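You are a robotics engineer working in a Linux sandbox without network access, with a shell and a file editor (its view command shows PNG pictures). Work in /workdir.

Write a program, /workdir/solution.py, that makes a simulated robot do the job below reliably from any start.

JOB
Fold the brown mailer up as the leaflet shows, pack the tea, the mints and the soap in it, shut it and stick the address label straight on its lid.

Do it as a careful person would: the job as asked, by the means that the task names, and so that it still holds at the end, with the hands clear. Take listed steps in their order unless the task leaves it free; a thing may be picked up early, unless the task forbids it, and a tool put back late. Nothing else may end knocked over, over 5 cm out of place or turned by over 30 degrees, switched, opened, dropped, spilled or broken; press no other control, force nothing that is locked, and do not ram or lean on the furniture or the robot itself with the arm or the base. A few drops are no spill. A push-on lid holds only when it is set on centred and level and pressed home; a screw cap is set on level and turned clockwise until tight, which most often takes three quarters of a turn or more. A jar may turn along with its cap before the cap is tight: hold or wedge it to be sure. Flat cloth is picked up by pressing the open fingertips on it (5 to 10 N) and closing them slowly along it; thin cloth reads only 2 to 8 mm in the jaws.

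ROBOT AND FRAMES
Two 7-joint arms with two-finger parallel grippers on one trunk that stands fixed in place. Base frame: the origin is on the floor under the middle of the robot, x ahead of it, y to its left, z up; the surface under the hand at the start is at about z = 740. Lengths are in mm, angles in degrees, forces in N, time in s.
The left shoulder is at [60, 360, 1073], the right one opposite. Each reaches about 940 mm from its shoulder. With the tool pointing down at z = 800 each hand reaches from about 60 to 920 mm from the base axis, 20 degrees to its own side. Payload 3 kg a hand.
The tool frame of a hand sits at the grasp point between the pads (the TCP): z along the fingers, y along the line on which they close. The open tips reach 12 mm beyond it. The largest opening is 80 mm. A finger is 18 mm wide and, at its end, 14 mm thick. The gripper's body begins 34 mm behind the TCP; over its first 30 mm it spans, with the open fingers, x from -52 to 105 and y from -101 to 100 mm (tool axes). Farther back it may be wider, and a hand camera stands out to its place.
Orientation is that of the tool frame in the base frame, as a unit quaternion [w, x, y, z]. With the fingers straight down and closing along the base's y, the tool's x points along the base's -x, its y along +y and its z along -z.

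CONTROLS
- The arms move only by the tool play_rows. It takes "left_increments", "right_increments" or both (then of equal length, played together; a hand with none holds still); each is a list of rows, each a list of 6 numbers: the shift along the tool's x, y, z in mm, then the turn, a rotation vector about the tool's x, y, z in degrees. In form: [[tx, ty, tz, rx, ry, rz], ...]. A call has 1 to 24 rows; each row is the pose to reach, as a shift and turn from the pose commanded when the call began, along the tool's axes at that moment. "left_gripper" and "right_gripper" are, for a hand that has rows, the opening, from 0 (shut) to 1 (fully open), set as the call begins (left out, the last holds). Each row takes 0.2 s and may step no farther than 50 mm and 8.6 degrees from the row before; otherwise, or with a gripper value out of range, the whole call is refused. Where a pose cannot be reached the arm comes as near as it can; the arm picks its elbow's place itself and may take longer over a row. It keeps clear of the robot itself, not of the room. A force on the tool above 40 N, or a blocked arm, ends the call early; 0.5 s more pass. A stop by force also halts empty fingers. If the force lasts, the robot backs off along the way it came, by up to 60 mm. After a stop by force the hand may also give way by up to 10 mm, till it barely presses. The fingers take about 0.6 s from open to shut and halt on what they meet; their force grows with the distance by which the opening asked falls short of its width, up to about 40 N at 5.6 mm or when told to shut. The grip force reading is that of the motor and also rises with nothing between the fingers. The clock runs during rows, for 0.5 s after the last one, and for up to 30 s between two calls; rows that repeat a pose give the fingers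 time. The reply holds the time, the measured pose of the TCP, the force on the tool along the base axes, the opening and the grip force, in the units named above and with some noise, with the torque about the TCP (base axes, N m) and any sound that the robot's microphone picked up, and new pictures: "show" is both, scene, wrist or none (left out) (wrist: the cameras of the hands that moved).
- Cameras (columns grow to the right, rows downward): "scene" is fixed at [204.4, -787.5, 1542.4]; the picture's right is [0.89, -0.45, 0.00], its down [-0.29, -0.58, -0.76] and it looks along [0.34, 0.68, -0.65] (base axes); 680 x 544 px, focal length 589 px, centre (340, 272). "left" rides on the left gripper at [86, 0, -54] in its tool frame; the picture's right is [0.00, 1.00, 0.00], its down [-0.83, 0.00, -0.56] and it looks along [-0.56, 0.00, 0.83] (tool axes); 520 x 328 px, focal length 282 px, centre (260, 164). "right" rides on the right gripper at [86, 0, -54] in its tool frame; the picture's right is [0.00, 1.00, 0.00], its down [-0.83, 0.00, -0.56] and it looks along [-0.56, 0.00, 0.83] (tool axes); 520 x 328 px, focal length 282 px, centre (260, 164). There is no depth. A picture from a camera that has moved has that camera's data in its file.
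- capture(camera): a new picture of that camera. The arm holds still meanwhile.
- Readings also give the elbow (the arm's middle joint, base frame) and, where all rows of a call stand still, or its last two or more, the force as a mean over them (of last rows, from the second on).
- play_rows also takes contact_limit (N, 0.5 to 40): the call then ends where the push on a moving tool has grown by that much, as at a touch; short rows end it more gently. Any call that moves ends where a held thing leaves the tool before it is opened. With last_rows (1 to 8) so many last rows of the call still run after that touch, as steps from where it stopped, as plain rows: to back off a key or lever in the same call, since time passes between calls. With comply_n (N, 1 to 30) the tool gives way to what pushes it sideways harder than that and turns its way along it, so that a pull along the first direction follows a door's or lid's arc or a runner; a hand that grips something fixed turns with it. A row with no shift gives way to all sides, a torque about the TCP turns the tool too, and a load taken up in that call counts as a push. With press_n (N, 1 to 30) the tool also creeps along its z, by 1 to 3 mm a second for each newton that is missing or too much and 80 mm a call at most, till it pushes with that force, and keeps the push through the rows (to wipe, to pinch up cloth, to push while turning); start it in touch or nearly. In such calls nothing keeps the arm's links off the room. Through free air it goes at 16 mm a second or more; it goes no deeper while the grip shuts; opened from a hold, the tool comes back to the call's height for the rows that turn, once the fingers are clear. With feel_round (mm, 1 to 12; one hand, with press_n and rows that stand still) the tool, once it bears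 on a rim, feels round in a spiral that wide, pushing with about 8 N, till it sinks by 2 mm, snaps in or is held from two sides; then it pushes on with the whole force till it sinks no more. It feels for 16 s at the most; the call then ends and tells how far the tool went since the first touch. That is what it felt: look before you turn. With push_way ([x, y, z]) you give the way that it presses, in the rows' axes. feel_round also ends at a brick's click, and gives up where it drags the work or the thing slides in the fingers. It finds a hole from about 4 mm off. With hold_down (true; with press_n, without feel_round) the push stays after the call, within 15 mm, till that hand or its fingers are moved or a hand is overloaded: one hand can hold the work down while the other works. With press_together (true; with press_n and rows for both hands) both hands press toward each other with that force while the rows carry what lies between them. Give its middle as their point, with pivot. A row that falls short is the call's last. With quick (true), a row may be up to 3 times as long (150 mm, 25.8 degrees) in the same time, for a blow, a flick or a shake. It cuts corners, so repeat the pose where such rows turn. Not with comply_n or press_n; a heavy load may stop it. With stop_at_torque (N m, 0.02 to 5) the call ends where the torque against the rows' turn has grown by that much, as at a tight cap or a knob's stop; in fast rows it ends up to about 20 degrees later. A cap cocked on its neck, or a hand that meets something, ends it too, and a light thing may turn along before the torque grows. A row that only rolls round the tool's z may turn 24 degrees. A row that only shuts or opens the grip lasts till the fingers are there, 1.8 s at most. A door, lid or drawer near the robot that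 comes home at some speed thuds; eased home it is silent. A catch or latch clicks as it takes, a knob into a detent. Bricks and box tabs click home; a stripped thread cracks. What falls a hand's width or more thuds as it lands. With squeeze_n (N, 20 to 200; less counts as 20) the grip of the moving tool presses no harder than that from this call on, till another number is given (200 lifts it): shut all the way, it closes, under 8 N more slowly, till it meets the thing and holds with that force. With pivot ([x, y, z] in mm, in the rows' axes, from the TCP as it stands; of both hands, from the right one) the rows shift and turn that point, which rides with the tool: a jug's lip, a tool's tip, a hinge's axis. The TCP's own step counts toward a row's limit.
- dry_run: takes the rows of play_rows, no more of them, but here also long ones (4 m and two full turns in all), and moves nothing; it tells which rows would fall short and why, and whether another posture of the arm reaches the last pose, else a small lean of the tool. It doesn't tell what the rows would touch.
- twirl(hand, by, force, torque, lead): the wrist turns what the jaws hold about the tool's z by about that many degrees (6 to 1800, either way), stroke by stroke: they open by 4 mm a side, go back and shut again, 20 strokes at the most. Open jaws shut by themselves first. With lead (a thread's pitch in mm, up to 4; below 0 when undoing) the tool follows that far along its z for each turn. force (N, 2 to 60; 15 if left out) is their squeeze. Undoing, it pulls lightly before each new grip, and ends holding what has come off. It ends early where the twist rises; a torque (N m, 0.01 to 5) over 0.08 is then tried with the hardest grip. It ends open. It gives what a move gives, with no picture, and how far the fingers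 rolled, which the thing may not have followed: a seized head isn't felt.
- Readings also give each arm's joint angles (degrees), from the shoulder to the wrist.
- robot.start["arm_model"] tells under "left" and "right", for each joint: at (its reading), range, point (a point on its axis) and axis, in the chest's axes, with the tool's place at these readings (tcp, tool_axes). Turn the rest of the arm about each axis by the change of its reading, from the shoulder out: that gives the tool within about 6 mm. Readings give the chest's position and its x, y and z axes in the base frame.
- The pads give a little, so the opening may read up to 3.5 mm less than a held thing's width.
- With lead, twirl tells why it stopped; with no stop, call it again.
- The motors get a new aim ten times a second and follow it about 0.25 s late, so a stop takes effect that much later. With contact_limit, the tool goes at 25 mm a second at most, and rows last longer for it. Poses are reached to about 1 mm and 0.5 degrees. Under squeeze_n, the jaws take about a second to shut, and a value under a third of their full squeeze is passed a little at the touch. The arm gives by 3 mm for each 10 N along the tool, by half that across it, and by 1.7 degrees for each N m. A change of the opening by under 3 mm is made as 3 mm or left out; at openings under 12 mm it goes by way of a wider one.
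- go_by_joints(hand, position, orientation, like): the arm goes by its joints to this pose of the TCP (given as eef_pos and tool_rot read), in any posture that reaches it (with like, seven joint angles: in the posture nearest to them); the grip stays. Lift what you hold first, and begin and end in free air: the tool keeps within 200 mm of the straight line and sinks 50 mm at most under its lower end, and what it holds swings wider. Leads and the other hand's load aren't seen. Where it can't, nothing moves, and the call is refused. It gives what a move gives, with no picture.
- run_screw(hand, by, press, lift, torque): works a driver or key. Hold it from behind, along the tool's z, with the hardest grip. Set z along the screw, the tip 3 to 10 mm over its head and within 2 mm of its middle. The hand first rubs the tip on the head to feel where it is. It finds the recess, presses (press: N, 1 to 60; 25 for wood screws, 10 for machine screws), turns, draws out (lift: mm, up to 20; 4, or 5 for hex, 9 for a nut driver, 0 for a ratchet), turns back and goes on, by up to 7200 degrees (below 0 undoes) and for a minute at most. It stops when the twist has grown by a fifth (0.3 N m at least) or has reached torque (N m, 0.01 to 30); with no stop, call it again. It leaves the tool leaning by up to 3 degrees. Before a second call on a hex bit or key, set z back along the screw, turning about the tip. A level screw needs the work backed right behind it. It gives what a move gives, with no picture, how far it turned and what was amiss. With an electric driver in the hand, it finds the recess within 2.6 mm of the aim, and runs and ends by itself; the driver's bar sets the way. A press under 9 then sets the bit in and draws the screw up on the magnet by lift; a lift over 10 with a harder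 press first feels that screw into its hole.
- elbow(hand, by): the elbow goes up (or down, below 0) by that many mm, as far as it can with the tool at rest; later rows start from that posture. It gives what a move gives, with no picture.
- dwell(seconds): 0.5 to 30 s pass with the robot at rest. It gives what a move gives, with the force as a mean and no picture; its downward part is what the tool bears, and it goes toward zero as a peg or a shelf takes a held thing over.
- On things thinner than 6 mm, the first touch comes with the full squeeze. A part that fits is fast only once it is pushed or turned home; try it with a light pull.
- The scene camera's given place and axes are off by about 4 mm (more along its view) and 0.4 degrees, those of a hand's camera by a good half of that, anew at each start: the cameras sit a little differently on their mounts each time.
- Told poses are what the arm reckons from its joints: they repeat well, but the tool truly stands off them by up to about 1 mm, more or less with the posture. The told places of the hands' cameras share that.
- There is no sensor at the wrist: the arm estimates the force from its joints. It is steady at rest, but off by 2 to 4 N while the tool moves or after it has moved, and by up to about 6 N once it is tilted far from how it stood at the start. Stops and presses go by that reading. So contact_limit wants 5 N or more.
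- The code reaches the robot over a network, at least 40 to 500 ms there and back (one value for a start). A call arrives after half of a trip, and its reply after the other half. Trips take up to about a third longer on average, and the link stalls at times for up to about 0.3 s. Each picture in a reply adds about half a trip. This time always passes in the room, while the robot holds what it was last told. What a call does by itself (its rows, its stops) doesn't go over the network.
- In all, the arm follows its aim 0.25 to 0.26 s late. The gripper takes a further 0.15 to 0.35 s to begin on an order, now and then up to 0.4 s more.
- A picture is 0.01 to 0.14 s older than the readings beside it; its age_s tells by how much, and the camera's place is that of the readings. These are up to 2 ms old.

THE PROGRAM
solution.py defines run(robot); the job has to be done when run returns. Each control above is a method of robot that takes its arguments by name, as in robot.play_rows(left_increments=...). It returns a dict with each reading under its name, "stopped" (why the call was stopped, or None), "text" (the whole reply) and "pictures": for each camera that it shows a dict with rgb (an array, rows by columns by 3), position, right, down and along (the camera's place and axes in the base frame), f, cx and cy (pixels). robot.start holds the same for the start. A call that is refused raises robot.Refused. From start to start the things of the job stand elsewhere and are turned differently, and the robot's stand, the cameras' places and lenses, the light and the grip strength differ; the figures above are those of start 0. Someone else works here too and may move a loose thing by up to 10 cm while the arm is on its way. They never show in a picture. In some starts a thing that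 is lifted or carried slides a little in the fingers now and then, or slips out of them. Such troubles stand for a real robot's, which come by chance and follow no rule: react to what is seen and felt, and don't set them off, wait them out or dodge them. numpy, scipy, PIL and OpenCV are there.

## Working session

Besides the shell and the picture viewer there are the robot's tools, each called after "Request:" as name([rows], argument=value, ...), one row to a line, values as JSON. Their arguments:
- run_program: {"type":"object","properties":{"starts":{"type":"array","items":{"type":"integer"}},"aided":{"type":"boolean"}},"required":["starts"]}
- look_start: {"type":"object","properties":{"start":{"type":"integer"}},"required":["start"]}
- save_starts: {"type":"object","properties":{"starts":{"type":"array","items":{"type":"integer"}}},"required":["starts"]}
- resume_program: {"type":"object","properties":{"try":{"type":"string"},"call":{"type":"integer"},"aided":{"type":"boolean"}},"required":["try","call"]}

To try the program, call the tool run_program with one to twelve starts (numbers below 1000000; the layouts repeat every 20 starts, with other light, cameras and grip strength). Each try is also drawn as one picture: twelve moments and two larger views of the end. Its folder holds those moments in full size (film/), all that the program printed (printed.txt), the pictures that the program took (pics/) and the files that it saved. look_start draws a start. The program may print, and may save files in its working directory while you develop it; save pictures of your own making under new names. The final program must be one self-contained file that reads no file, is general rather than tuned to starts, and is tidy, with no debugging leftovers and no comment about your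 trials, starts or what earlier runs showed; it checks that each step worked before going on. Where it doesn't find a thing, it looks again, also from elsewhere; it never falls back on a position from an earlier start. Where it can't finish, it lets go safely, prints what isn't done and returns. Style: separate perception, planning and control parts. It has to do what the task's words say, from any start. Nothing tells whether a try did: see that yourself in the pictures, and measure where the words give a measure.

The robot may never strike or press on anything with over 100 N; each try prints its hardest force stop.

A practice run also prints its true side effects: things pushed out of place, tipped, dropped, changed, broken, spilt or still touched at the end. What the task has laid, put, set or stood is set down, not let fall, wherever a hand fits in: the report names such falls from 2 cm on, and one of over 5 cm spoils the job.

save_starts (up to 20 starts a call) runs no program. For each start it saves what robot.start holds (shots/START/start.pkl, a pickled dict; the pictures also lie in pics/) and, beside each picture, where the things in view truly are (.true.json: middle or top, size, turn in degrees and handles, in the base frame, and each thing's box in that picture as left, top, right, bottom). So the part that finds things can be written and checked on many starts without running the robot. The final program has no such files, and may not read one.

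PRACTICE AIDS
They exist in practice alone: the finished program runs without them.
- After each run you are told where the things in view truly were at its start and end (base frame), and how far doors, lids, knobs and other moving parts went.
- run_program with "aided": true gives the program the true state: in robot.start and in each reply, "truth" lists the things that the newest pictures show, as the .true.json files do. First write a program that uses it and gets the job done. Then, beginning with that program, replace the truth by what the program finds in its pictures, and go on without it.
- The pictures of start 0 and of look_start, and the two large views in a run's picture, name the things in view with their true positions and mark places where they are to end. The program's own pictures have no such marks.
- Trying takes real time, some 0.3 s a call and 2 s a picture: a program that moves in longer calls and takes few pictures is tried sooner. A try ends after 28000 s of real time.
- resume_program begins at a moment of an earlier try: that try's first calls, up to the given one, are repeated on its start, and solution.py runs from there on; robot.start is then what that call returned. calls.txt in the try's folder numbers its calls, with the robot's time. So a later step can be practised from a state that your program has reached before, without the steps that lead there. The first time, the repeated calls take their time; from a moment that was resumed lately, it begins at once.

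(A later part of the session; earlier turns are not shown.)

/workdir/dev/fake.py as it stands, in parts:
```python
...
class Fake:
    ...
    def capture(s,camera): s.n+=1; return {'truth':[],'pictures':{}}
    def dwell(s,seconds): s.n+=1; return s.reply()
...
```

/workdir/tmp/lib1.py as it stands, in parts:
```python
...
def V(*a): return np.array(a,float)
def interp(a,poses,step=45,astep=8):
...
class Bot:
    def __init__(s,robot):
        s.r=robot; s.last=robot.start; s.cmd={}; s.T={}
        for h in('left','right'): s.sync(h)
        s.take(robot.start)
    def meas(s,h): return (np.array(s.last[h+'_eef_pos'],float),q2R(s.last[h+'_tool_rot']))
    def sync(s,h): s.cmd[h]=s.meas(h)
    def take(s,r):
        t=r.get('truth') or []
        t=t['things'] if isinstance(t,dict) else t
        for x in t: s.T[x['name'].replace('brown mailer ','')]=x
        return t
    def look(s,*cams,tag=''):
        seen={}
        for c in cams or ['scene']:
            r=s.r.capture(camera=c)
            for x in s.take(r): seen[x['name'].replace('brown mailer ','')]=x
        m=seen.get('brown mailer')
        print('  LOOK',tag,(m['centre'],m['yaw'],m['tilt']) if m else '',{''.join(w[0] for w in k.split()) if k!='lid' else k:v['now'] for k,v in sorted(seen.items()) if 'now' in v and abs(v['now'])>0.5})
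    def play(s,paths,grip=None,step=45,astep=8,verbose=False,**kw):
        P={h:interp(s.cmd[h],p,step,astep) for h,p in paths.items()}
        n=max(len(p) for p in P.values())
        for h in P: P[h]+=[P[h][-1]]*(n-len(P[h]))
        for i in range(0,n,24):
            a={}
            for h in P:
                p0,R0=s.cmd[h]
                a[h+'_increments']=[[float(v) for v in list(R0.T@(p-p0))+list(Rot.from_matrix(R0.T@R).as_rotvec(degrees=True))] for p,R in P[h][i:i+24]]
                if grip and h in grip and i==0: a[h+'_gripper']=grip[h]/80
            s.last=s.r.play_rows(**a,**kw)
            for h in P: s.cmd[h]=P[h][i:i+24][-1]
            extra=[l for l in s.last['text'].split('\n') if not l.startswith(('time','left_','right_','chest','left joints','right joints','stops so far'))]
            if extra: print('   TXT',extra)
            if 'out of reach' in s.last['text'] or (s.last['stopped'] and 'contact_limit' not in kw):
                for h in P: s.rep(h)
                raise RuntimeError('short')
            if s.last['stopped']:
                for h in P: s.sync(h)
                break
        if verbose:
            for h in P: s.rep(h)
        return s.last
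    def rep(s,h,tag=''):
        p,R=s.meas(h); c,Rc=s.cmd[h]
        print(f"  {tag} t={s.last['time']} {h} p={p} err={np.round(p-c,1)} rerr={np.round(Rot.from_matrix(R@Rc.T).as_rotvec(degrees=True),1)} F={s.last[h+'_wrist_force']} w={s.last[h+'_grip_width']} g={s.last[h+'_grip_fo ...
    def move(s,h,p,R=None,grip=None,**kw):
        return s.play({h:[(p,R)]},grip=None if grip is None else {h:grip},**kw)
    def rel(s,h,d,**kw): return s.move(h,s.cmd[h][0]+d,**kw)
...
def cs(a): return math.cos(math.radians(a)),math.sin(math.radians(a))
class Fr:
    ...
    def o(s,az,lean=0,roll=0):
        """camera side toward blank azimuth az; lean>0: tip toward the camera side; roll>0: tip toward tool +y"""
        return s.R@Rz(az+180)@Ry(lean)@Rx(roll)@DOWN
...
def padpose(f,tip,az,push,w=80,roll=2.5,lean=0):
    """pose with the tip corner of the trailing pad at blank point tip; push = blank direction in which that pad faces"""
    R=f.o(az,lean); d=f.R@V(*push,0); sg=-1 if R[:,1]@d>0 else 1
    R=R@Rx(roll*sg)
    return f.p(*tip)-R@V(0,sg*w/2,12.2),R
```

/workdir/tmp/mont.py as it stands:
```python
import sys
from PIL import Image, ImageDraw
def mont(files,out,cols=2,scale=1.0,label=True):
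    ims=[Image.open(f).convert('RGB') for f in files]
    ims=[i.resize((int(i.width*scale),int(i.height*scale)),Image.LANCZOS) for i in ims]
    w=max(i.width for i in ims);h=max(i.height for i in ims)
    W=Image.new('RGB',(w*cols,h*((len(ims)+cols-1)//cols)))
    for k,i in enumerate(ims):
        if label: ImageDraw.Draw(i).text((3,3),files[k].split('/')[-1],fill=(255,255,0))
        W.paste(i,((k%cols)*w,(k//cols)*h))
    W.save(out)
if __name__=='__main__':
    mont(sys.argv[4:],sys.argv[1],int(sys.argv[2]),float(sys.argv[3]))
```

View /workdir/runs/016_start9/film.png

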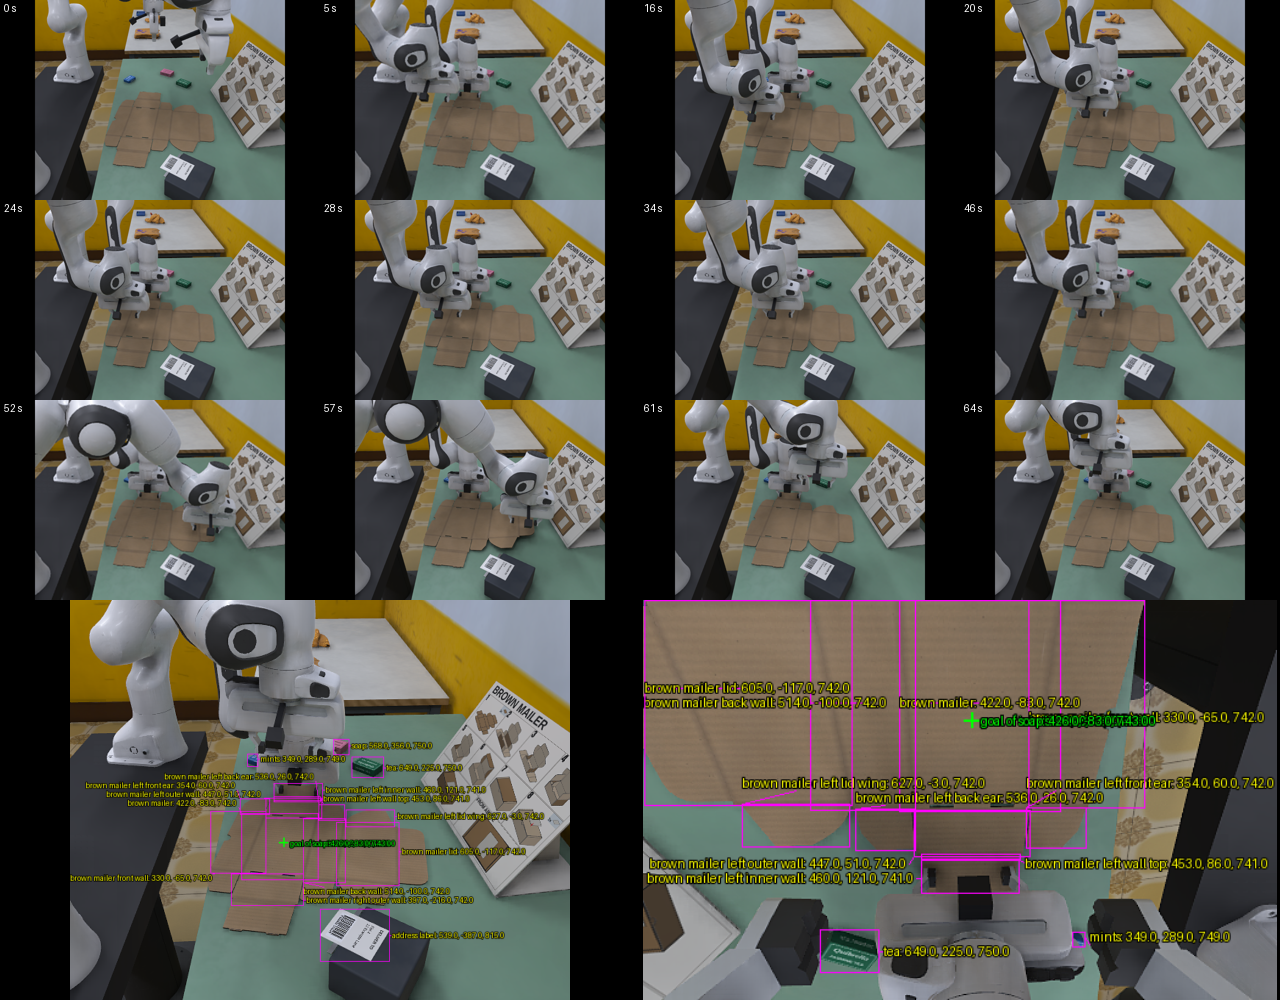

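```bash
cd /workdir; cat >> tmp/lib1.py <<'E'
_log=open('log.txt','w')
def print(*a): _log.write(' '.join(str(x) for x in a)+'\n'); _log.flush()
def hold(b,f,h,x,y,R,depth=8,w=80):
    b.move(h,f.p(x,y,110),R,grip=w); b.move(h,f.p(x,y,30)); b.move(h,f.p(x,y,18))
    b.move(h,f.p(x,y,15.2-depth),step=1.2,verbose=True)
E
cat tmp/lib1.py > solution.py; cat >> solution.py <<'E'
def run(robot):
    b=Bot(robot); b.look(); f=Fr(b)
    RH=f.o(180)
    def fw(a,r,x=78): c,s=cs(a); return padpose(f,(x,-61.5-r*c-1.5*s,r*s+1.5-1.5*c+0.6),0,(0,1))
    p,R=fw(0,72)
    b.play({'left':[(f.p(-65,72,120),RH)],'right':[(p+V(0,0,120),R)]},grip={'right':80,'left':80})
    hold(b,f,'left',-65,72,RH)
    b.move('right',p+V(0,0,20)); b.move('right',p+V(0,0,4))
    b.move('right',fw(0,68)[0]-V(0,0,0.7),step=1,verbose=True)
    b.move('right',fw(0,60.5)[0]-V(0,0,0.7),step=1.5,verbose=True)
    r=lambda a:np.interp(a,[0,50,90],[60.5,60,55])
    b.play({'right':[fw(a,r(a)) for a in np.arange(3,16,3)]},verbose=True); b.look('scene','right',tag='15')
    b.play({'right':[fw(a,r(a)) for a in np.arange(18,31,3)]},verbose=True); b.look('right',tag='30')
    b.play({'right':[fw(a,r(a)) for a in np.arange(35,61,5)]},verbose=True); b.look('right',tag='60')
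    b.play({'right':[fw(a,r(a)) for a in np.arange(65,91,5)]},verbose=True)
    for top in (90,100,108):
        b.play({'right':[fw(a,55) for a in np.linspace(70 if top>90 else 90,top,6)]},verbose=True); b.look(tag=f'held {top}')
        b.play({'right':[fw(a,55) for a in np.linspace(top,top-38,6)]}); b.look(tag='free')
    robot.dwell(seconds=10); b.look(tag='after 10 s')
    b.rel('right',V(0,0,80))
    def bw(a,r,x=30): c,s=cs(a); return padpose(f,(x,61.5+r*c+1.5*s,r*s+1.5-1.5*c+0.6),0,(0,-1))
    b.rel('left',V(0,0,105)); hold(b,f,'left',-200,0,RH)
    p,R=bw(0,250)
    b.move('right',p+V(0,0,130),R)
    b.move('right',p+V(0,0,20)); b.move('right',p+V(0,0,4))
    b.move('right',bw(0,246)[0]-V(0,0,0.7),step=1,verbose=True)
    b.move('right',bw(0,240.5)[0]-V(0,0,0.7),step=1.5,verbose=True)
    r=lambda a:np.interp(a,[0,10,20,30,60,90],[240.5,238,235,232,228,226])
    b.play({'right':[bw(a,r(a)) for a in np.arange(1,11,1.5)]},verbose=True); b.look(tag='10')
    b.play({'right':[bw(a,r(a)) for a in np.arange(12,31,3)]},verbose=True); b.look(tag='30')
    b.play({'right':[bw(a,r(a)) for a in np.arange(35,61,5)]},verbose=True); b.look(tag='60')
    b.play({'right':[bw(a,r(a)) for a in np.arange(65,91,5)]},verbose=True); b.look(tag='90')
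E
python dev/fake.py 9 "f.show(15,(424,-83),-100,{'fw':90},views=((180,15),(270,10)),scale=1.0)" 2>&1 | head -5
```

```text
calls 51
```

Request:
run_program(starts=[9], aided=true)

```text
start 9: the program ran to its end; ended at 69 s after 51 calls; force stops 0; side effects: wo box left inner is still touched; picture: runs/017_start9/film.png
truly, at the start (base frame, mm): brown mailer middle [424.0, -83.0, 741.0], turned -100.0 degrees; tea middle [649.0, 225.0, 750.0], turned 138.0 degrees; brown mailer inside top [428.0, -83.0, 743.0], turned -100.0 degrees; mints middle [349.0, 289.0, 749.0], turned -126.0 degrees; soap middle [568.0, 356.0, 750.0], turned -34.0 degrees; address label middle [539.0, -387.0, 815.0], turned -125.0 degrees; brown mailer left inner wall middle [460.0, 121.0, 741.0], turned to 0.0 degrees (shut 90.0, open 0.0); brown mailer left wall top middle [453.0, 87.0, 741.0], turned to 0.0 degrees (shut 90.0, open 0.0); brown mailer left outer wall middle [447.0, 51.0, 741.0], turned to 0.0 degrees (shut 90.0, open 0.0); brown mailer left back ear middle [537.0, 27.0, 741.0], turned to 0.0 degrees (shut 90.0, open 0.0); brown mailer right lid wing middle [588.0, -229.0, 741.0], turned to 0.0 degrees (shut 90.0, open 0.0); brown mailer left front ear middle [354.0, 59.0, 741.0], turned to -0.0 degrees (shut 90.0, open 0.0); brown mailer lid middle [607.0, -115.0, 741.0], turned to -0.0 degrees (shut 90.0, open 0.0); brown mailer tuck flap middle [695.0, -130.0, 741.0], turned to -0.0 degrees (shut 90.0, open 0.0); label feeder middle [573.0, -411.0, 777.0], turned -125.0 degrees; brown mailer right back ear middle [493.0, -224.0, 741.0], turned to 0.0 degrees (shut 90.0, open 0.0)
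truly, at the end (base frame, mm): brown mailer middle [423.0, -83.0, 742.0], turned -100.0 degrees; tea middle [649.0, 225.0, 750.0], turned 138.0 degrees; brown mailer inside top [427.0, -84.0, 744.0], turned -100.0 degrees; mints middle [349.0, 289.0, 749.0], turned -126.0 degrees; soap middle [568.0, 356.0, 750.0], turned -34.0 degrees; address label middle [539.0, -387.0, 815.0], turned -125.0 degrees; brown mailer left inner wall middle [460.0, 120.0, 741.0], turned to 0.4 degrees (shut 90.0, open 0.0); brown mailer left wall top middle [454.0, 86.0, 741.0], turned to 0.5 degrees (shut 90.0, open 0.0); brown mailer left outer wall middle [448.0, 50.0, 742.0], turned to -0.9 degrees (shut 90.0, open 0.0); brown mailer left front ear middle [355.0, 59.0, 743.0], turned to -0.0 degrees (shut 90.0, open 0.0); brown mailer left back ear middle [537.0, 26.0, 742.0], turned to -0.0 degrees (shut 90.0, open 0.0); brown mailer left lid wing middle [628.0, -2.0, 744.0], turned to 0.1 degrees (shut 90.0, open 0.0); brown mailer front wall middle [331.0, -67.0, 743.0], turned to 0.8 degrees (shut 90.0, open 0.0); brown mailer back wall middle [516.0, -100.0, 742.0], turned to -0.9 degrees (shut 90.0, open 0.0); brown mailer right outer wall middle [399.0, -217.0, 742.0], turned to -0.3 degrees (shut 90.0, open 0.0); brown mailer right back ear middle [492.0, -225.0, 742.0], turned to -0.0 degrees (shut 90.0, open 0.0)
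truly, parts that move: brown mailer left inner wall turns from 90 (shut) to 0 (open) degrees: 0 at the start, 0 to 0.5 on the way, 0.4 at the end; brown mailer left wall top turns from 90 (shut) to 0 (open) degrees: 0 at the start, -0.2 to 0.5 on the way, 0.5 at the end; brown mailer left outer wall turns from 90 (shut) to 0 (open) degrees: 0 at the start, -1 to 0 on the way, -0.9 at the end; brown mailer left back ear turns from 90 (shut) to 0 (open) degrees: 0 at the start, 0 to 0 on the way, -0 at the end; brown mailer right lid wing turns from 90 (shut) to 0 (open) degrees: 0 at the start, 0 to 0 on the way, -0 at the end; brown mailer left front ear turns from 90 (shut) to 0 (open) degrees: -0 at the start, -0 to -0 on the way, -0 at the end; brown mailer lid turns from 90 (shut) to 0 (open) degrees: -0 at the start, -0 to 7.2 on the way, 3.2 at the end; brown mailer tuck flap turns from 90 (shut) to 0 (open) degrees: -0 at the start, -0 to 2.4 on the way, 0.3 at the end
```

```bash
cd /workdir; cut -c1-170 runs/017*/log.txt
```

```text
  LOOK  ([424.0, -83.0, 741.0], -100.0, 0) {}
   t=8.5 left p=[506.2 -32.3 754.9] err=[ 0.  -0.8  7.7] rerr=[-0.  0.  0.] F=[-4.8, 3.4, 18.0] w=80.0 g=0.2
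   t=12.5 right p=[ 321.1 -144.   754.5] err=[-0.7  0.2  0.7] rerr=[-0.2  0.2 -0.2] F=[0.6, -0.2, -0.6] w=80.0 g=0.0
   t=14.3 right p=[ 326.5 -145.5  754. ] err=[-2.6 -0.   0.2] rerr=[-0.2  0.4  0. ] F=[-6.4, -0.8, 1.9] w=80.0 g=0.0
   t=15.9 right p=[ 330.7 -146.1  770.7] err=[-0.2 -0.3  0.5] rerr=[-0.2  0.2 -0.2] F=[-1.3, 0.2, -1.4] w=80.0 g=0.0
  LOOK 15 ([425.0, -84.0, 741.0], -100.0, 0) {'fw': 0.9}
   t=17.9 right p=[ 335.6 -146.7  785.1] err=[-1.   0.1  0.3] rerr=[-0.1  0.1 -0.2] F=[-0.7, -0.8, -0.4] w=80.0 g=0.1
  LOOK 30 ([425.0, -84.0, 741.0], -100.0, 0) {'fw': 0.9}
   t=19.9 right p=[ 358.  -151.3  806.7] err=[-0.5 -0.6  0.5] rerr=[-0.1  0.1 -0.2] F=[-0.9, 1.0, -1.0] w=80.0 g=0.1
  LOOK 60 ([425.0, -84.0, 742.0], -100.0, 0) {'fw': 0.9}
   t=21.8 right p=[ 386.8 -155.6  811.6] err=[-0.4  0.1  0.6] rerr=[-0.1  0.1 -0.2] F=[-1.5, -1.3, -0.4] w=80.0 g=0.1
   t=23.6 right p=[ 386.6 -155.6  811.7] err=[-0.6  0.1  0.7] rerr=[-0.1  0.1 -0.2] F=[-1.6, -1.6, -0.2] w=80.0 g=0.2
  LOOK held 90 ([425.0, -84.0, 741.0], -100.0, 0) {'fw': 0.9}
  LOOK free ([425.0, -84.0, 741.0], -100.0, 0) {'fw': 0.9}
   t=27.6 right p=[ 396.2 -157.4  810.7] err=[-0.5 -0.   0.2] rerr=[-0.1  0.1 -0.2] F=[-0.9, 0.7, -0.1] w=80.0 g=0.0
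  LOOK held 100 ([426.0, -84.0, 741.0], -100.0, 0) {'fw': 0.9}
  LOOK free ([426.0, -84.0, 741.0], -100.0, 0) {'fw': 0.9}
   t=31.6 right p=[ 403.5 -158.7  808.6] err=[-0.6 -0.  -0.2] rerr=[-0.2  0.2 -0.2] F=[-2.1, -1.6, 0.2] w=80.0 g=0.0
  LOOK held 108 ([426.0, -84.0, 741.0], -100.0, 0) {'fw': 0.9}
  LOOK free ([426.0, -84.0, 741.0], -100.0, 0) {'fw': 0.9}
  LOOK after 10 s ([426.0, -84.0, 741.0], -100.0, 0) {'fw': 0.9}
   t=52.4 left p=[458.9 114.1 754.6] err=[0.2 0.1 7.4] rerr=[ 0.1 -0.1  0. ] F=[-5.2, 3.5, 21.4] w=80.0 g=0.1
   t=58.9 right p=[ 682.5 -159.2  754.5] err=[-0.3 -0.1  0.7] rerr=[-0.1 -0.1 -0.1] F=[0.3, -1.1, 1.9] w=80.0 g=0.0
   t=60.3 right p=[ 679.4 -161.   755.1] err=[ 2.  -2.9  1.3] rerr=[-0.3 -0.4 -0.4] F=[8.2, -5.1, -0.1] w=80.0 g=0.0
   t=62.3 right p=[ 674.  -161.   797.9] err=[ 2.4 -3.9  2. ] rerr=[-0.2 -0.4 -0.5] F=[7.0, -5.6, 0.7] w=80.0 g=0.2
  LOOK 10 ([423.0, -83.0, 742.0], -100.0, 0) {'bw': 4.6, 'lid': 7.2, 'tf': 2.4}
   t=64.6 right p=[ 637.9 -151.5  870.2] err=[-1.2 -0.1 -0.5] rerr=[0. 0. 0.] F=[-0.3, -2.2, -0.5] w=80.0 g=0.1
  LOOK 30 ([423.0, -83.0, 743.0], -100.0, 0) {'bw': -1.0, 'low': -1.0, 'lid': 3.2}
   t=66.6 right p=[ 552.9 -136.3  952.8] err=[-1.2  0.1  0.1] rerr=[ 0.  -0.1  0. ] F=[-0.7, 0.1, 0.2] w=80.0 g=0.1
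  LOOK 60 ([423.0, -83.0, 743.0], -100.0, 0) {'bw': -0.9, 'fw': 0.8, 'low': -0.9, 'lid': 3.2}
   t=68.5 right p=[ 441.  -117.2  981.9] err=[-1.  -0.6 -0.1] rerr=[ 0.  -0.1  0. ] F=[-2.0, 0.4, -1.2] w=80.0 g=0.0
  LOOK 90 ([423.0, -83.0, 742.0], -100.0, 0) {'bw': -0.9, 'fw': 0.8, 'low': -0.9}
```

```bash
cd /workdir
cat >> tmp/lib1.py <<'E'
def ang(b,k): return b.T[k]['now']
E
cat tmp/lib1.py > solution.py; cat >> solution.py <<'E'
def run(robot):
    b=Bot(robot); b.look(); f=Fr(b)
    def bw(a,r,x=0): c,s=cs(a); return padpose(f,(x,61.5+r*c+1.5*s,r*s+1.5-1.5*c+0.6),0,(0,-1))
    p,R=bw(0,250); RH=f.o(-90,-15)
    b.play({'left':[(f.p(0,25,120),RH)],'right':[(p+V(0,0,130),R)]},grip={'right':80,'left':80})
    hold(b,f,'left',0,25,RH,depth=5)
    b.move('right',p+V(0,0,20)); b.move('right',p+V(0,0,4))
    b.move('right',bw(0,246)[0]-V(0,0,0.7),step=1,verbose=True)
    b.move('right',bw(0,240)[0]-V(0,0,0.7),step=1.5,verbose=True)
    r=lambda a:np.interp(a,[0,10,20,30,50],[240,239.3,238.2,237,236.5])
    b.play({'right':[bw(a,r(a)) for a in np.arange(1,11,1.5)]},verbose=True); b.look(tag='10')
    b.play({'right':[bw(a,r(a)) for a in np.arange(12,21,2)]},verbose=True); b.look(tag='20')
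    b.play({'right':[bw(a,r(a)) for a in np.arange(22,31,2)]},verbose=True); b.look(tag='30')
    b.play({'right':[bw(a,r(a)) for a in np.arange(32,41,2)]},verbose=True); b.look(tag='40')
    b.play({'right':[bw(a,r(a)) for a in np.arange(42,57,2)]},verbose=True); b.look(tag='56')
    b.play({'right':[bw(a,np.interp(a,[28,40,56],[256,240,236.5])) for a in np.arange(54,27,-2)]},verbose=True); b.look(tag='free')
E
python dev/fake.py 9 "f.show(-2,(424,-83),-100,{'bw':46,'lid':14},views=((180,15),(260,10)),scale=1.0)" 2>&1 | head -5
```

```text
calls 22
```

Request:
run_program(starts=[9], aided=true)

```text
start 9: the program crashed; ended at 15 s after 11 calls; force stops 1, the hardest at 40 N; side effects: wo box is still touched; picture: runs/018_start9/film.png
truly, at the start (base frame, mm): brown mailer middle [424.0, -83.0, 741.0], turned -100.0 degrees; tea middle [649.0, 225.0, 750.0], turned 138.0 degrees; brown mailer inside top [428.0, -83.0, 743.0], turned -100.0 degrees; mints middle [349.0, 289.0, 749.0], turned -126.0 degrees; soap middle [568.0, 356.0, 750.0], turned -34.0 degrees; address label middle [539.0, -387.0, 815.0], turned -125.0 degrees; brown mailer left inner wall middle [460.0, 121.0, 741.0], turned to 0.0 degrees (shut 90.0, open 0.0); brown mailer left wall top middle [453.0, 87.0, 741.0], turned to 0.0 degrees (shut 90.0, open 0.0); brown mailer left outer wall middle [447.0, 51.0, 741.0], turned to 0.0 degrees (shut 90.0, open 0.0); brown mailer left back ear middle [537.0, 27.0, 741.0], turned to 0.0 degrees (shut 90.0, open 0.0); brown mailer right lid wing middle [588.0, -229.0, 741.0], turned to 0.0 degrees (shut 90.0, open 0.0); brown mailer left front ear middle [354.0, 59.0, 741.0], turned to -0.0 degrees (shut 90.0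, open 0.0); brown mailer lid middle [607.0, -115.0, 741.0], turned to -0.0 degrees (shut 90.0, open 0.0); brown mailer tuck flap middle [695.0, -130.0, 741.0], turned to -0.0 degrees (shut 90.0, open 0.0); label feeder middle [573.0, -411.0, 777.0], turned -125.0 degrees; brown mailer right back ear middle [493.0, -224.0, 741.0], turned to 0.0 degrees (shut 90.0, open 0.0)
truly, at the end (base frame, mm): brown mailer middle [421.0, -82.0, 742.0], turned -100.0 degrees; tea middle [649.0, 225.0, 750.0], turned 138.0 degrees; soap middle [568.0, 356.0, 750.0], turned -34.0 degrees; address label middle [539.0, -387.0, 815.0], turned -125.0 degrees; brown mailer tuck flap middle [692.0, -130.0, 742.0], turned to 0.9 degrees (shut 90.0, open 0.0); brown mailer back wall middle [514.0, -99.0, 741.0], turned to -0.0 degrees (shut 90.0, open 0.0); brown mailer lid middle [605.0, -115.0, 742.0], turned to 0.1 degrees (shut 90.0, open 0.0); brown mailer front wall middle [329.0, -66.0, 742.0], turned to 0.1 degrees (shut 90.0, open 0.0); brown mailer right outer wall middle [398.0, -216.0, 742.0], turned to 0.0 degrees (shut 90.0, open 0.0); brown mailer left outer wall middle [445.0, 52.0, 742.0], turned to 0.0 degrees (shut 90.0, open 0.0); brown mailer right back ear middle [490.0, -224.0, 742.0], turned to 0.0 degrees (shut 90.0, open 0.0); brown mailer left back ear middle [535.0, 27.0, 742.0], turned to 0.0 degrees (shut 90.0, open 0.0); brown mailer right lid wing middle [586.0, -229.0, 742.0], turned to 0.0 degrees (shut 90.0, open 0.0); brown mailer left lid wing middle [626.0, 0.0, 742.0], turned to 0.0 degrees (shut 90.0, open 0.0); brown mailer right wall top middle [391.0, -252.0, 742.0], turned to 0.0 degrees (shut 90.0, open 0.0); brown mailer left wall top middle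 [451.0, 87.0, 742.0], turned to -0.0 degrees (shut 90.0, open 0.0)
truly, parts that move: brown mailer left inner wall turns from 90 (shut) to 0 (open) degrees: 0 at the start, 0 to 0 on the way, 0 at the end; brown mailer left wall top turns from 90 (shut) to 0 (open) degrees: 0 at the start, 0 to 0 on the way, -0 at the end; brown mailer left outer wall turns from 90 (shut) to 0 (open) degrees: 0 at the start, 0 to 0 on the way, 0 at the end; brown mailer left back ear turns from 90 (shut) to 0 (open) degrees: 0 at the start, 0 to 0 on the way, 0 at the end; brown mailer right lid wing turns from 90 (shut) to 0 (open) degrees: 0 at the start, 0 to 0 on the way, 0 at the end; brown mailer left front ear turns from 90 (shut) to 0 (open) degrees: -0 at the start, -0 to -0 on the way, -0 at the end; brown mailer lid turns from 90 (shut) to 0 (open) degrees: -0 at the start, -0 to 0.1 on the way, 0.1 at the end; brown mailer tuck flap turns from 90 (shut) to 0 (open) degrees: -0 at the start, -0 to 0.9 on the way, 0.9 at the end
Traceback (most recent call last):
  File "solution.py", line 100, in run
    b.play({'right':[bw(a,r(a)) for a in np.arange(1,11,1.5)]},verbose=True); b.look(tag='10')
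    ~~~~~~^^^^^^^^^^^^^^^^^^^^^^^^^^^^^^^^^^^^^^^^^^^^^^^^^^^^^^^^^^^^^^^^^^
  File "solution.py", line 54, in play
    raise RuntimeError('short')
RuntimeError: short
```

```bash
cd /workdir; cut -c1-170 runs/018*/log.txt; tail -3 runs/018*/calls.txt
```

```text
  LOOK  ([424.0, -83.0, 741.0], -100.0, 0) {}
   t=7.6 left p=[448.7 -87.2 756.5] err=[0.1 0.1 6.3] rerr=[ 0.  -0.2  0.1] F=[-1.7, 4.2, 16.2] w=80.0 g=0.0
   t=11.9 right p=[ 687.7 -129.5  754.5] err=[-0.3  0.   0.7] rerr=[-0.2  0.1  0. ] F=[1.0, -1.1, 0.2] w=80.0 g=0.0
   t=13.3 right p=[ 684.2 -129.7  754.3] err=[ 2.1 -1.2  0.5] rerr=[-0.2 -0.3 -0.1] F=[7.9, -1.8, -0.7] w=80.0 g=0.3
   TXT ['stopped in row 7 (left hand): the force on the tool passed its limit at 40 N (the readings are from after the stop); the commanded pose is now the measured one']
   t=15.2 right p=[ 681.7 -129.5  783.4] err=[  3.6  -1.7 -12.7] rerr=[-0.3 -0.4  0. ] F=[-1.1, -0.9, 1.4] w=80.0 g=0.0
9 11.9 s play_rows
10 13.3 s play_rows
11 15.2 s play_rows
```

```bash
cd /workdir; ls runs/018*/film; cat runs/018*/printed.txt | head -3; python tmp/mont.py tmp/b.png 2 1.0 $(ls runs/018*/film/*.png | sed -n '10p;11p')
```

```text
00_0s.png
01_0s.png
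02_0s.png
03_0s.png
04_0s.png
05_6s.png
06_6s.png
07_12s.png
08_12s.png
09_12s.png
10_15s.png
11_15s.png
Traceback (most recent call last):
```

View /workdir/tmp/b.png

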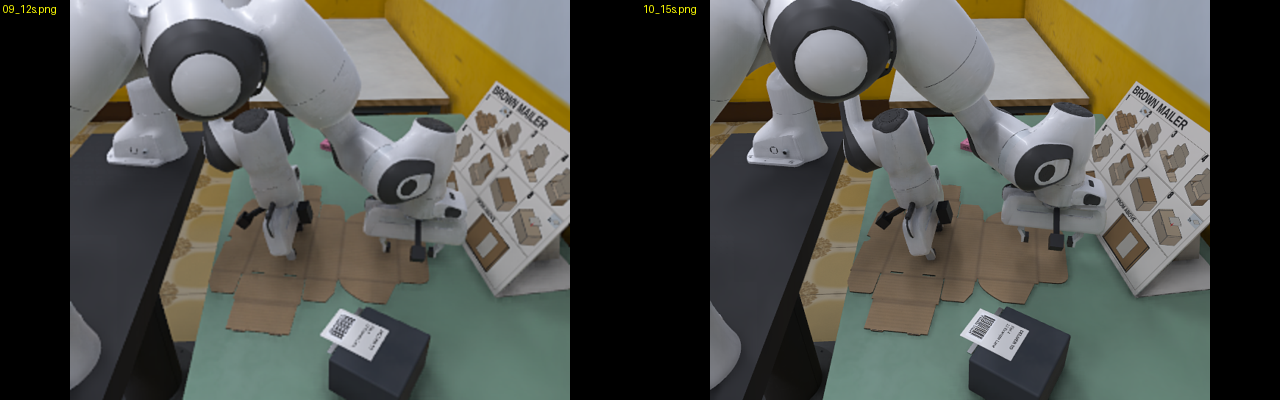

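```bash
cd /workdir; cat tmp/lib1.py > solution.py; cat >> solution.py <<'E'
def run(robot):
    b=Bot(robot); b.look(); f=Fr(b)
    def bw(a,r,x=0): c,s=cs(a); return padpose(f,(x,61.5+r*c+1.5*s,r*s+1.5-1.5*c+0.6),0,(0,-1))
    b.rep('left'); b.rep('right')
    b.last=robot.dwell(seconds=4); b.rep('left'); b.rep('right')
    for r in (244,243,242,241,240):
        b.move('right',bw(0,r)[0]-V(0,0,0.7),step=1.5,verbose=True); b.rep('left')
    b.look()
    for a in (0,0.3,0.6,1,2,4,7,10):
        b.play({'right':[bw(a,240)]},verbose=True); b.rep('left'); b.look()
E
```

```text
(no output)
```

Request:
resume_program(try="runs/018_start9", call=9, aided=true)

```text
start 9: the program ran to its end; ended at 29 s after 24 calls; force stops 0; side effects: wo box is still touched; wo box flap is still touched; picture: runs/019_start9/film.png
truly, at the start (base frame, mm): brown mailer middle [424.0, -83.0, 741.0], turned -100.0 degrees; tea middle [649.0, 225.0, 750.0], turned 138.0 degrees; brown mailer inside top [428.0, -83.0, 743.0], turned -100.0 degrees; mints middle [349.0, 289.0, 749.0], turned -126.0 degrees; soap middle [568.0, 356.0, 750.0], turned -34.0 degrees; address label middle [539.0, -387.0, 815.0], turned -125.0 degrees; brown mailer left inner wall middle [460.0, 121.0, 741.0], turned to 0.0 degrees (shut 90.0, open 0.0); brown mailer left wall top middle [453.0, 87.0, 741.0], turned to 0.0 degrees (shut 90.0, open 0.0); brown mailer left outer wall middle [447.0, 51.0, 741.0], turned to 0.0 degrees (shut 90.0, open 0.0); brown mailer left back ear middle [537.0, 27.0, 741.0], turned to 0.0 degrees (shut 90.0, open 0.0); brown mailer right lid wing middle [588.0, -229.0, 741.0], turned to 0.0 degrees (shut 90.0, open 0.0); brown mailer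 left front ear middle [354.0, 59.0, 741.0], turned to -0.0 degrees (shut 90.0, open 0.0); brown mailer lid middle [607.0, -115.0, 741.0], turned to -0.0 degrees (shut 90.0, open 0.0); brown mailer tuck flap middle [695.0, -130.0, 741.0], turned to -0.0 degrees (shut 90.0, open 0.0); label feeder middle [573.0, -411.0, 777.0], turned -125.0 degrees; brown mailer right back ear middle [493.0, -224.0, 741.0], turned to 0.0 degrees (shut 90.0, open 0.0)
truly, at the end (base frame, mm): brown mailer middle [423.0, -83.0, 741.0], turned -100.0 degrees; tea middle [649.0, 225.0, 750.0], turned 138.0 degrees; soap middle [568.0, 356.0, 750.0], turned -34.0 degrees; address label middle [539.0, -387.0, 815.0], turned -125.0 degrees; brown mailer tuck flap middle [690.0, -130.0, 777.0], turned to 1.5 degrees (shut 90.0, open 0.0); brown mailer back wall middle [515.0, -99.0, 744.0], turned to 5.2 degrees (shut 90.0, open 0.0); brown mailer lid middle [605.0, -115.0, 759.0], turned to 5.9 degrees (shut 90.0, open 0.0); brown mailer front wall middle [330.0, -67.0, 742.0], turned to 0.0 degrees (shut 90.0, open 0.0); brown mailer right outer wall middle [399.0, -217.0, 742.0], turned to 0.0 degrees (shut 90.0, open 0.0); brown mailer left outer wall middle [446.0, 51.0, 742.0], turned to 0.0 degrees (shut 90.0, open 0.0); brown mailer right lid wing middle [585.0, -230.0, 759.0], turned to 0.0 degrees (shut 90.0, open 0.0); brown mailer left lid wing middle [626.0, -1.0, 759.0], turned to 0.0 degrees (shut 90.0, open 0.0); brown mailer right back ear middle [492.0, -225.0, 744.0], turned to 0.0 degrees (shut 90.0, open 0.0); brown mailer left back ear middle [536.0, 26.0, 744.0], turned to 0.0 degrees (shut 90.0, open 0.0); brown mailer right wall top middle [393.0, -252.0, 742.0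], turned to -0.0 degrees (shut 90.0, open 0.0); brown mailer right front ear middle [309.0, -192.0, 742.0], turned to 0.0 degrees (shut 90.0, open 0.0)
truly, parts that move: brown mailer left inner wall turns from 90 (shut) to 0 (open) degrees: 0 at the start, 0 to 0 on the way, 0 at the end; brown mailer left wall top turns from 90 (shut) to 0 (open) degrees: 0 at the start, 0 to 0 on the way, 0 at the end; brown mailer left outer wall turns from 90 (shut) to 0 (open) degrees: 0 at the start, 0 to 0 on the way, 0 at the end; brown mailer left back ear turns from 90 (shut) to 0 (open) degrees: 0 at the start, 0 to 0 on the way, 0 at the end; brown mailer right lid wing turns from 90 (shut) to 0 (open) degrees: 0 at the start, 0 to 0 on the way, 0 at the end; brown mailer left front ear turns from 90 (shut) to 0 (open) degrees: -0 at the start, -0 to -0 on the way, -0 at the end; brown mailer lid turns from 90 (shut) to 0 (open) degrees: -0 at the start, -0 to 5.9 on the way, 5.9 at the end; brown mailer tuck flap turns from 90 (shut) to 0 (open) degrees: -0 at the start, -0 to 1.5 on the way, 1.5 at the end
```

```bash
cd /workdir; cut -c1-130 runs/019*/log.txt
```

```text
  LOOK  ([424.0, -83.0, 741.0], -100.0, 0) {}
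   t=11.9 left p=[448.9 -87.2 756.5] err=[0. 0. 0.] rerr=[0. 0. 0.] F=[-1.6, 4.1, 16.4] w=80.0 g=0.0
   t=11.9 right p=[ 687.6 -129.6  754.6] err=[0. 0. 0.] rerr=[0. 0. 0.] F=[1.0, -1.1, 0.2] w=80.0 g=0.0
   t=16.7 left p=[448.9 -87.2 756.5] err=[0. 0. 0.] rerr=[0. 0. 0.] F=[-1.6, 4.0, 16.3] w=80.0 g=0.1
   t=16.7 right p=[ 687.6 -129.6  754.5] err=[ 0.   0.  -0.1] rerr=[-0.1 -0.1  0. ] F=[1.3, -1.1, 0.4] w=80.0 g=0.1
   t=17.7 right p=[ 686.6 -129.4  754.3] err=[ 0.6 -0.2  0.5] rerr=[-0.1 -0.2  0. ] F=[2.5, -1.7, 1.2] w=80.0 g=0.0
   t=17.7 left p=[448.9 -87.2 756.5] err=[0. 0. 0.] rerr=[0. 0. 0.] F=[-1.5, 3.8, 16.5] w=80.0 g=0.1
   t=18.5 right p=[ 685.6 -129.3  754.3] err=[ 0.6 -0.3  0.5] rerr=[-0.1 -0.2  0. ] F=[2.2, -1.7, 1.0] w=80.0 g=0.0
   t=18.5 left p=[448.9 -87.3 756.5] err=[ 0.  -0.1  0. ] rerr=[0. 0. 0.] F=[-1.5, 3.9, 16.4] w=80.0 g=0.0
   t=19.3 right p=[ 685.3 -129.3  754.3] err=[ 1.2 -0.4  0.5] rerr=[-0.  -0.2  0.1] F=[4.0, -1.2, 0.8] w=80.0 g=0.0
   t=19.3 left p=[448.9 -87.3 756.5] err=[ 0.  -0.1  0. ] rerr=[0. 0. 0.] F=[-1.7, 4.0, 16.4] w=80.0 g=0.2
   t=20.1 right p=[ 685.1 -129.4  754.3] err=[ 2.  -0.7  0.5] rerr=[-0.  -0.2  0.1] F=[6.7, -1.1, -0.2] w=80.0 g=0.2
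   t=20.1 left p=[448.9 -87.3 756.5] err=[ 0.  -0.1  0. ] rerr=[0. 0. 0.] F=[-1.8, 4.0, 16.4] w=80.0 g=0.1
   t=21.0 right p=[ 684.2 -129.4  754.2] err=[ 2.1 -0.9  0.4] rerr=[-0.  -0.3 -0. ] F=[7.1, -2.8, -0.4] w=80.0 g=0.2
   t=21.0 left p=[448.5 -87.5 756.5] err=[-0.4 -0.3  0. ] rerr=[ 0.   0.1 -0. ] F=[-2.4, 3.7, 15.8] w=80.0 g=0.0
  LOOK  ([423.0, -83.0, 741.0], -100.0, 0) {}
   t=21.9 right p=[ 684.2 -129.4  754.2] err=[ 2.1 -0.9 -0.3] rerr=[-0.2 -0.3  0. ] F=[7.1, -2.8, -0.3] w=80.0 g=0.3
   t=21.9 left p=[448.5 -87.5 756.5] err=[-0.4 -0.3  0. ] rerr=[ 0.   0.1 -0. ] F=[-2.2, 3.8, 15.9] w=80.0 g=0.1
  LOOK  ([423.0, -83.0, 741.0], -100.0, 0) {}
   t=22.9 right p=[ 684.5 -129.3  755.7] err=[ 2.4 -0.8 -0.1] rerr=[-0.2 -0.   0. ] F=[7.3, -2.1, -1.2] w=80.0 g=0.3
   t=22.9 left p=[448.5 -87.5 756.5] err=[-0.4 -0.3  0. ] rerr=[ 0.   0.1 -0. ] F=[-2.6, 3.8, 16.1] w=80.0 g=0.0
  LOOK  ([423.0, -83.0, 741.0], -100.0, 0) {}
   t=23.9 right p=[ 684.4 -129.4  757. ] err=[ 2.3 -0.9 -0. ] rerr=[-0.2 -0.   0. ] F=[7.0, -2.1, -1.4] w=80.0 g=0.2
   t=23.9 left p=[448.4 -87.5 756.5] err=[-0.5 -0.3  0. ] rerr=[ 0.   0.1 -0. ] F=[-2.5, 3.7, 16.2] w=80.0 g=0.1
  LOOK  ([423.0, -83.0, 741.0], -100.0, 0) {}
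   t=24.9 right p=[ 684.6 -129.5  758.4] err=[ 2.5 -1.  -0.3] rerr=[-0.2 -0.   0. ] F=[6.5, -2.5, -2.5] w=80.0 g=0.3
   t=24.9 left p=[448.4 -87.5 756.5] err=[-0.5 -0.3  0. ] rerr=[ 0.   0.1 -0. ] F=[-2.3, 3.7, 15.6] w=80.0 g=0.0
  LOOK  ([423.0, -83.0, 741.0], -100.0, 0) {'lid': 0.7}
   t=25.9 right p=[ 684.  -129.3  763.8] err=[ 2.  -0.8  0.9] rerr=[-0.2 -0.2  0. ] F=[7.8, -1.8, -2.7] w=80.0 g=0.2
   t=25.9 left p=[448.4 -87.5 756.5] err=[-0.5 -0.3  0. ] rerr=[ 0.   0.1 -0. ] F=[-2.4, 3.7, 15.9] w=80.0 g=0.0
  LOOK  ([423.0, -83.0, 741.0], -100.0, 0) {'bw': 1.0, 'lid': 1.6}
   t=27.0 right p=[ 683.6 -129.3  771.1] err=[ 2.  -0.9 -0.2] rerr=[-0.2 -0.2  0. ] F=[7.4, -2.7, -1.8] w=80.0 g=0.6
   t=27.0 left p=[448.4 -87.6 756.5] err=[-0.5 -0.4  0. ] rerr=[-0.1  0.1 -0. ] F=[-1.9, 3.5, 15.5] w=80.0 g=0.1
  LOOK  ([423.0, -83.0, 741.0], -100.0, 0) {'bw': 1.9, 'lid': 2.8}
   t=28.0 right p=[ 682.  -129.5  783.4] err=[ 1.5 -1.3 -0.4] rerr=[-0.2 -0.2  0. ] F=[3.8, -2.8, -2.1] w=80.0 g=0.5
   t=28.0 left p=[447.9 -87.8 756.7] err=[-1.  -0.6  0.2] rerr=[-0.1  0.1 -0. ] F=[-2.5, 2.8, 15.9] w=80.0 g=0.2
  LOOK  ([423.0, -83.0, 741.0], -100.0, 0) {'bw': 3.6, 'lid': 4.2, 'tf': 0.7}
   t=29.0 right p=[ 679.9 -129.2  796.2] err=[ 1.1 -1.3 -0. ] rerr=[-0.2 -0.   0. ] F=[6.2, -0.8, -0.2] w=80.0 g=0.0
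   t=29.0 left p=[447.9 -87.8 756.7] err=[-1.  -0.6  0.2] rerr=[-0.1  0.1 -0. ] F=[-2.6, 2.9, 15.9] w=80.0 g=0.0
  LOOK  ([423.0, -83.0, 741.0], -100.0, 0) {'bw': 5.2, 'lid': 5.9, 'tf': 1.5}
```

```bash
cd /workdir; head -12 runs/019*/calls.txt; tail -2 runs/019*/calls.txt
python - <<'E'
s=open('tmp/lib1.py').read()
s=s.replace("""        s.r=robot; s.last=robot.start; s.cmd={}; s.T={}
        for h in('left','right'): s.sync(h)
        s.take(robot.start)""","""        s.r=robot; s.last=robot.start; s.cmd={}; s.T={}; s.n=RESUME[0] if RESUME else 0
        for h in('left','right'):
            if RESUME: s.cmd[h]=tuple(np.array(x) for x in RESUME[1][h])
            else: s.sync(h)
        s.take(robot.start)
    def note(s):
        s.n+=1
        with open('state.txt','a') as o: o.write(repr((s.n,{h:[x.round(6).tolist() for x in s.cmd[h]] for h in s.cmd}))+'\\n')
    def call(s,name,**kw):
        s.last=getattr(s.r,name)(**kw)
        if name!='dwell': s.sync(kw['hand'])
        s.note(); return s.last""")
s=s.replace("r=s.r.capture(camera=c)","r=s.r.capture(camera=c); s.note()")
s=s.replace("            extra=[l for","            s.note()\n            extra=[l for")
s=s.replace("print('  LOOK',tag,","print('  LOOK',s.n,tag,").replace('print(f"  {tag} t={s.last[\'time\']} {h}','print(f"  {tag} #{s.n} {h}')
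s=s.replace("def q2R","RESUME=None\ndef q2R",1)
open('tmp/lib1.py','w').write(s)
E
cat > mk <<'E'
#!/bin/bash
# usage: ./mk [RUN CALL] < body.py
cd /workdir; cat tmp/lib1.py > solution.py
if [ -n "$1" ]; then echo "RESUME=$(grep -h "^($2, " runs/$1*/state.txt)" >> solution.py; fi
cat >> solution.py
E
chmod +x mk
./mk <<'E'
def run(robot):
    b=Bot(robot); b.look(); f=Fr(b)
    def bw(a,r,x=0): c,s=cs(a); return padpose(f,(x,61.5+r*c+1.5*s,r*s+1.5-1.5*c+0.6),0,(0,-1))
    p,R=bw(0,250); RH=f.o(-90,-15)
    b.play({'left':[(f.p(0,25,120),RH)],'right':[(p+V(0,0,130),R)]},grip={'right':80,'left':80})
    hold(b,f,'left',0,25,RH,depth=5)
    b.move('right',p+V(0,0,20)); b.move('right',p+V(0,0,4))
    b.move('right',bw(0,246)[0]-V(0,0,0.7),step=1,verbose=True)
    b.move('right',bw(0,241.5)[0]-V(0,0,0.7),step=1,verbose=True)
    r=lambda a:np.interp(a,[0,10,20,30,50],[241.5,240.5,239,237.5,237])
    b.play({'right':[bw(a,r(a)) for a in (0,.3,.6,1,1.5,2,3,4,5.5,7,8.5,10)]},verbose=True); b.look(tag='10')
    b.play({'right':[bw(a,r(a)) for a in np.arange(12,21,2)]},verbose=True); b.look(tag='20')
    b.play({'right':[bw(a,r(a)) for a in np.arange(22,31,2)]},verbose=True); b.look(tag='30')
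    b.play({'right':[bw(a,r(a)) for a in np.arange(32,41,2)]},verbose=True); b.look(tag='40')
    b.play({'right':[bw(a,r(a)) for a in np.arange(42,57,2)]},verbose=True); b.look(tag='56')
    b.play({'right':[bw(a,np.interp(a,[28,40,56],[256,240,237])) for a in np.arange(54,27,-2)]},verbose=True); b.look(tag='free')
E
```

```text
1 0.1 s capture
2 3.0 s play_rows
3 3.8 s play_rows
4 4.8 s play_rows
5 5.6 s play_rows
6 7.6 s play_rows
7 9.0 s play_rows
8 9.8 s play_rows
9 11.9 s play_rows
10 12.0 s capture
11 16.7 s dwell
12 17.7 s play_rows
32 29.0 s play_rows
33 29.1 s capture
```

Request:
run_program(starts=[9], aided=true)

```text
start 9: the program ran to its end; ended at 28 s after 22 calls; force stops 0; side effects: wo box is still touched; picture: runs/020_start9/film.png
truly, at the start (base frame, mm): brown mailer middle [424.0, -83.0, 741.0], turned -100.0 degrees; tea middle [649.0, 225.0, 750.0], turned 138.0 degrees; brown mailer inside top [428.0, -83.0, 743.0], turned -100.0 degrees; mints middle [349.0, 289.0, 749.0], turned -126.0 degrees; soap middle [568.0, 356.0, 750.0], turned -34.0 degrees; address label middle [539.0, -387.0, 815.0], turned -125.0 degrees; brown mailer left inner wall middle [460.0, 121.0, 741.0], turned to 0.0 degrees (shut 90.0, open 0.0); brown mailer left wall top middle [453.0, 87.0, 741.0], turned to 0.0 degrees (shut 90.0, open 0.0); brown mailer left outer wall middle [447.0, 51.0, 741.0], turned to 0.0 degrees (shut 90.0, open 0.0); brown mailer left back ear middle [537.0, 27.0, 741.0], turned to 0.0 degrees (shut 90.0, open 0.0); brown mailer right lid wing middle [588.0, -229.0, 741.0], turned to 0.0 degrees (shut 90.0, open 0.0); brown mailer left front ear middle [354.0, 59.0, 741.0], turned to -0.0 degrees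 (shut 90.0, open 0.0); brown mailer lid middle [607.0, -115.0, 741.0], turned to -0.0 degrees (shut 90.0, open 0.0); brown mailer tuck flap middle [695.0, -130.0, 741.0], turned to -0.0 degrees (shut 90.0, open 0.0); label feeder middle [573.0, -411.0, 777.0], turned -125.0 degrees; brown mailer right back ear middle [493.0, -224.0, 741.0], turned to 0.0 degrees (shut 90.0, open 0.0)
truly, at the end (base frame, mm): brown mailer middle [424.0, -83.0, 741.0], turned -100.0 degrees; tea middle [649.0, 225.0, 750.0], turned 138.0 degrees; soap middle [568.0, 356.0, 750.0], turned -34.0 degrees; address label middle [539.0, -387.0, 815.0], turned -125.0 degrees; brown mailer back wall middle [516.0, -99.0, 741.0], turned to -0.0 degrees (shut 90.0, open 0.0); brown mailer front wall middle [331.0, -67.0, 742.0], turned to 0.0 degrees (shut 90.0, open 0.0); brown mailer tuck flap middle [694.0, -131.0, 749.0], turned to 0.4 degrees (shut 90.0, open 0.0); brown mailer right outer wall middle [400.0, -217.0, 742.0], turned to 0.0 degrees (shut 90.0, open 0.0); brown mailer left outer wall middle [447.0, 51.0, 742.0], turned to 0.0 degrees (shut 90.0, open 0.0); brown mailer lid middle [607.0, -115.0, 744.0], turned to 2.9 degrees (shut 90.0, open 0.0); brown mailer right back ear middle [493.0, -225.0, 742.0], turned to 0.0 degrees (shut 90.0, open 0.0); brown mailer left back ear middle [537.0, 26.0, 742.0], turned to 0.0 degrees (shut 90.0, open 0.0); brown mailer right wall top middle [394.0, -252.0, 742.0], turned to -0.0 degrees (shut 90.0, open 0.0); brown mailer right front ear middle [310.0, -193.0, 742.0], turned to 0.0 degrees (shut 90.0, open 0.0); brown mailer left wall top middle [453.0, 86.0, 742.0], turned to -0.0 degrees (shut 90.0, open 0.0); brown mailer left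 front ear middle [354.0, 58.0, 742.0], turned to 0.0 degrees (shut 90.0, open 0.0)
truly, parts that move: brown mailer left inner wall turns from 90 (shut) to 0 (open) degrees: 0 at the start, 0 to 0 on the way, 0 at the end; brown mailer left wall top turns from 90 (shut) to 0 (open) degrees: 0 at the start, 0 to 0 on the way, -0 at the end; brown mailer left outer wall turns from 90 (shut) to 0 (open) degrees: 0 at the start, 0 to 0 on the way, 0 at the end; brown mailer left back ear turns from 90 (shut) to 0 (open) degrees: 0 at the start, 0 to 0 on the way, 0 at the end; brown mailer right lid wing turns from 90 (shut) to 0 (open) degrees: 0 at the start, 0 to 0 on the way, -0 at the end; brown mailer left front ear turns from 90 (shut) to 0 (open) degrees: -0 at the start, -0 to -0 on the way, 0 at the end; brown mailer lid turns from 90 (shut) to 0 (open) degrees: -0 at the start, -0 to 12.5 on the way, 2.9 at the end; brown mailer tuck flap turns from 90 (shut) to 0 (open) degrees: -0 at the start, -0 to 4.7 on the way, 0.4 at the end
```

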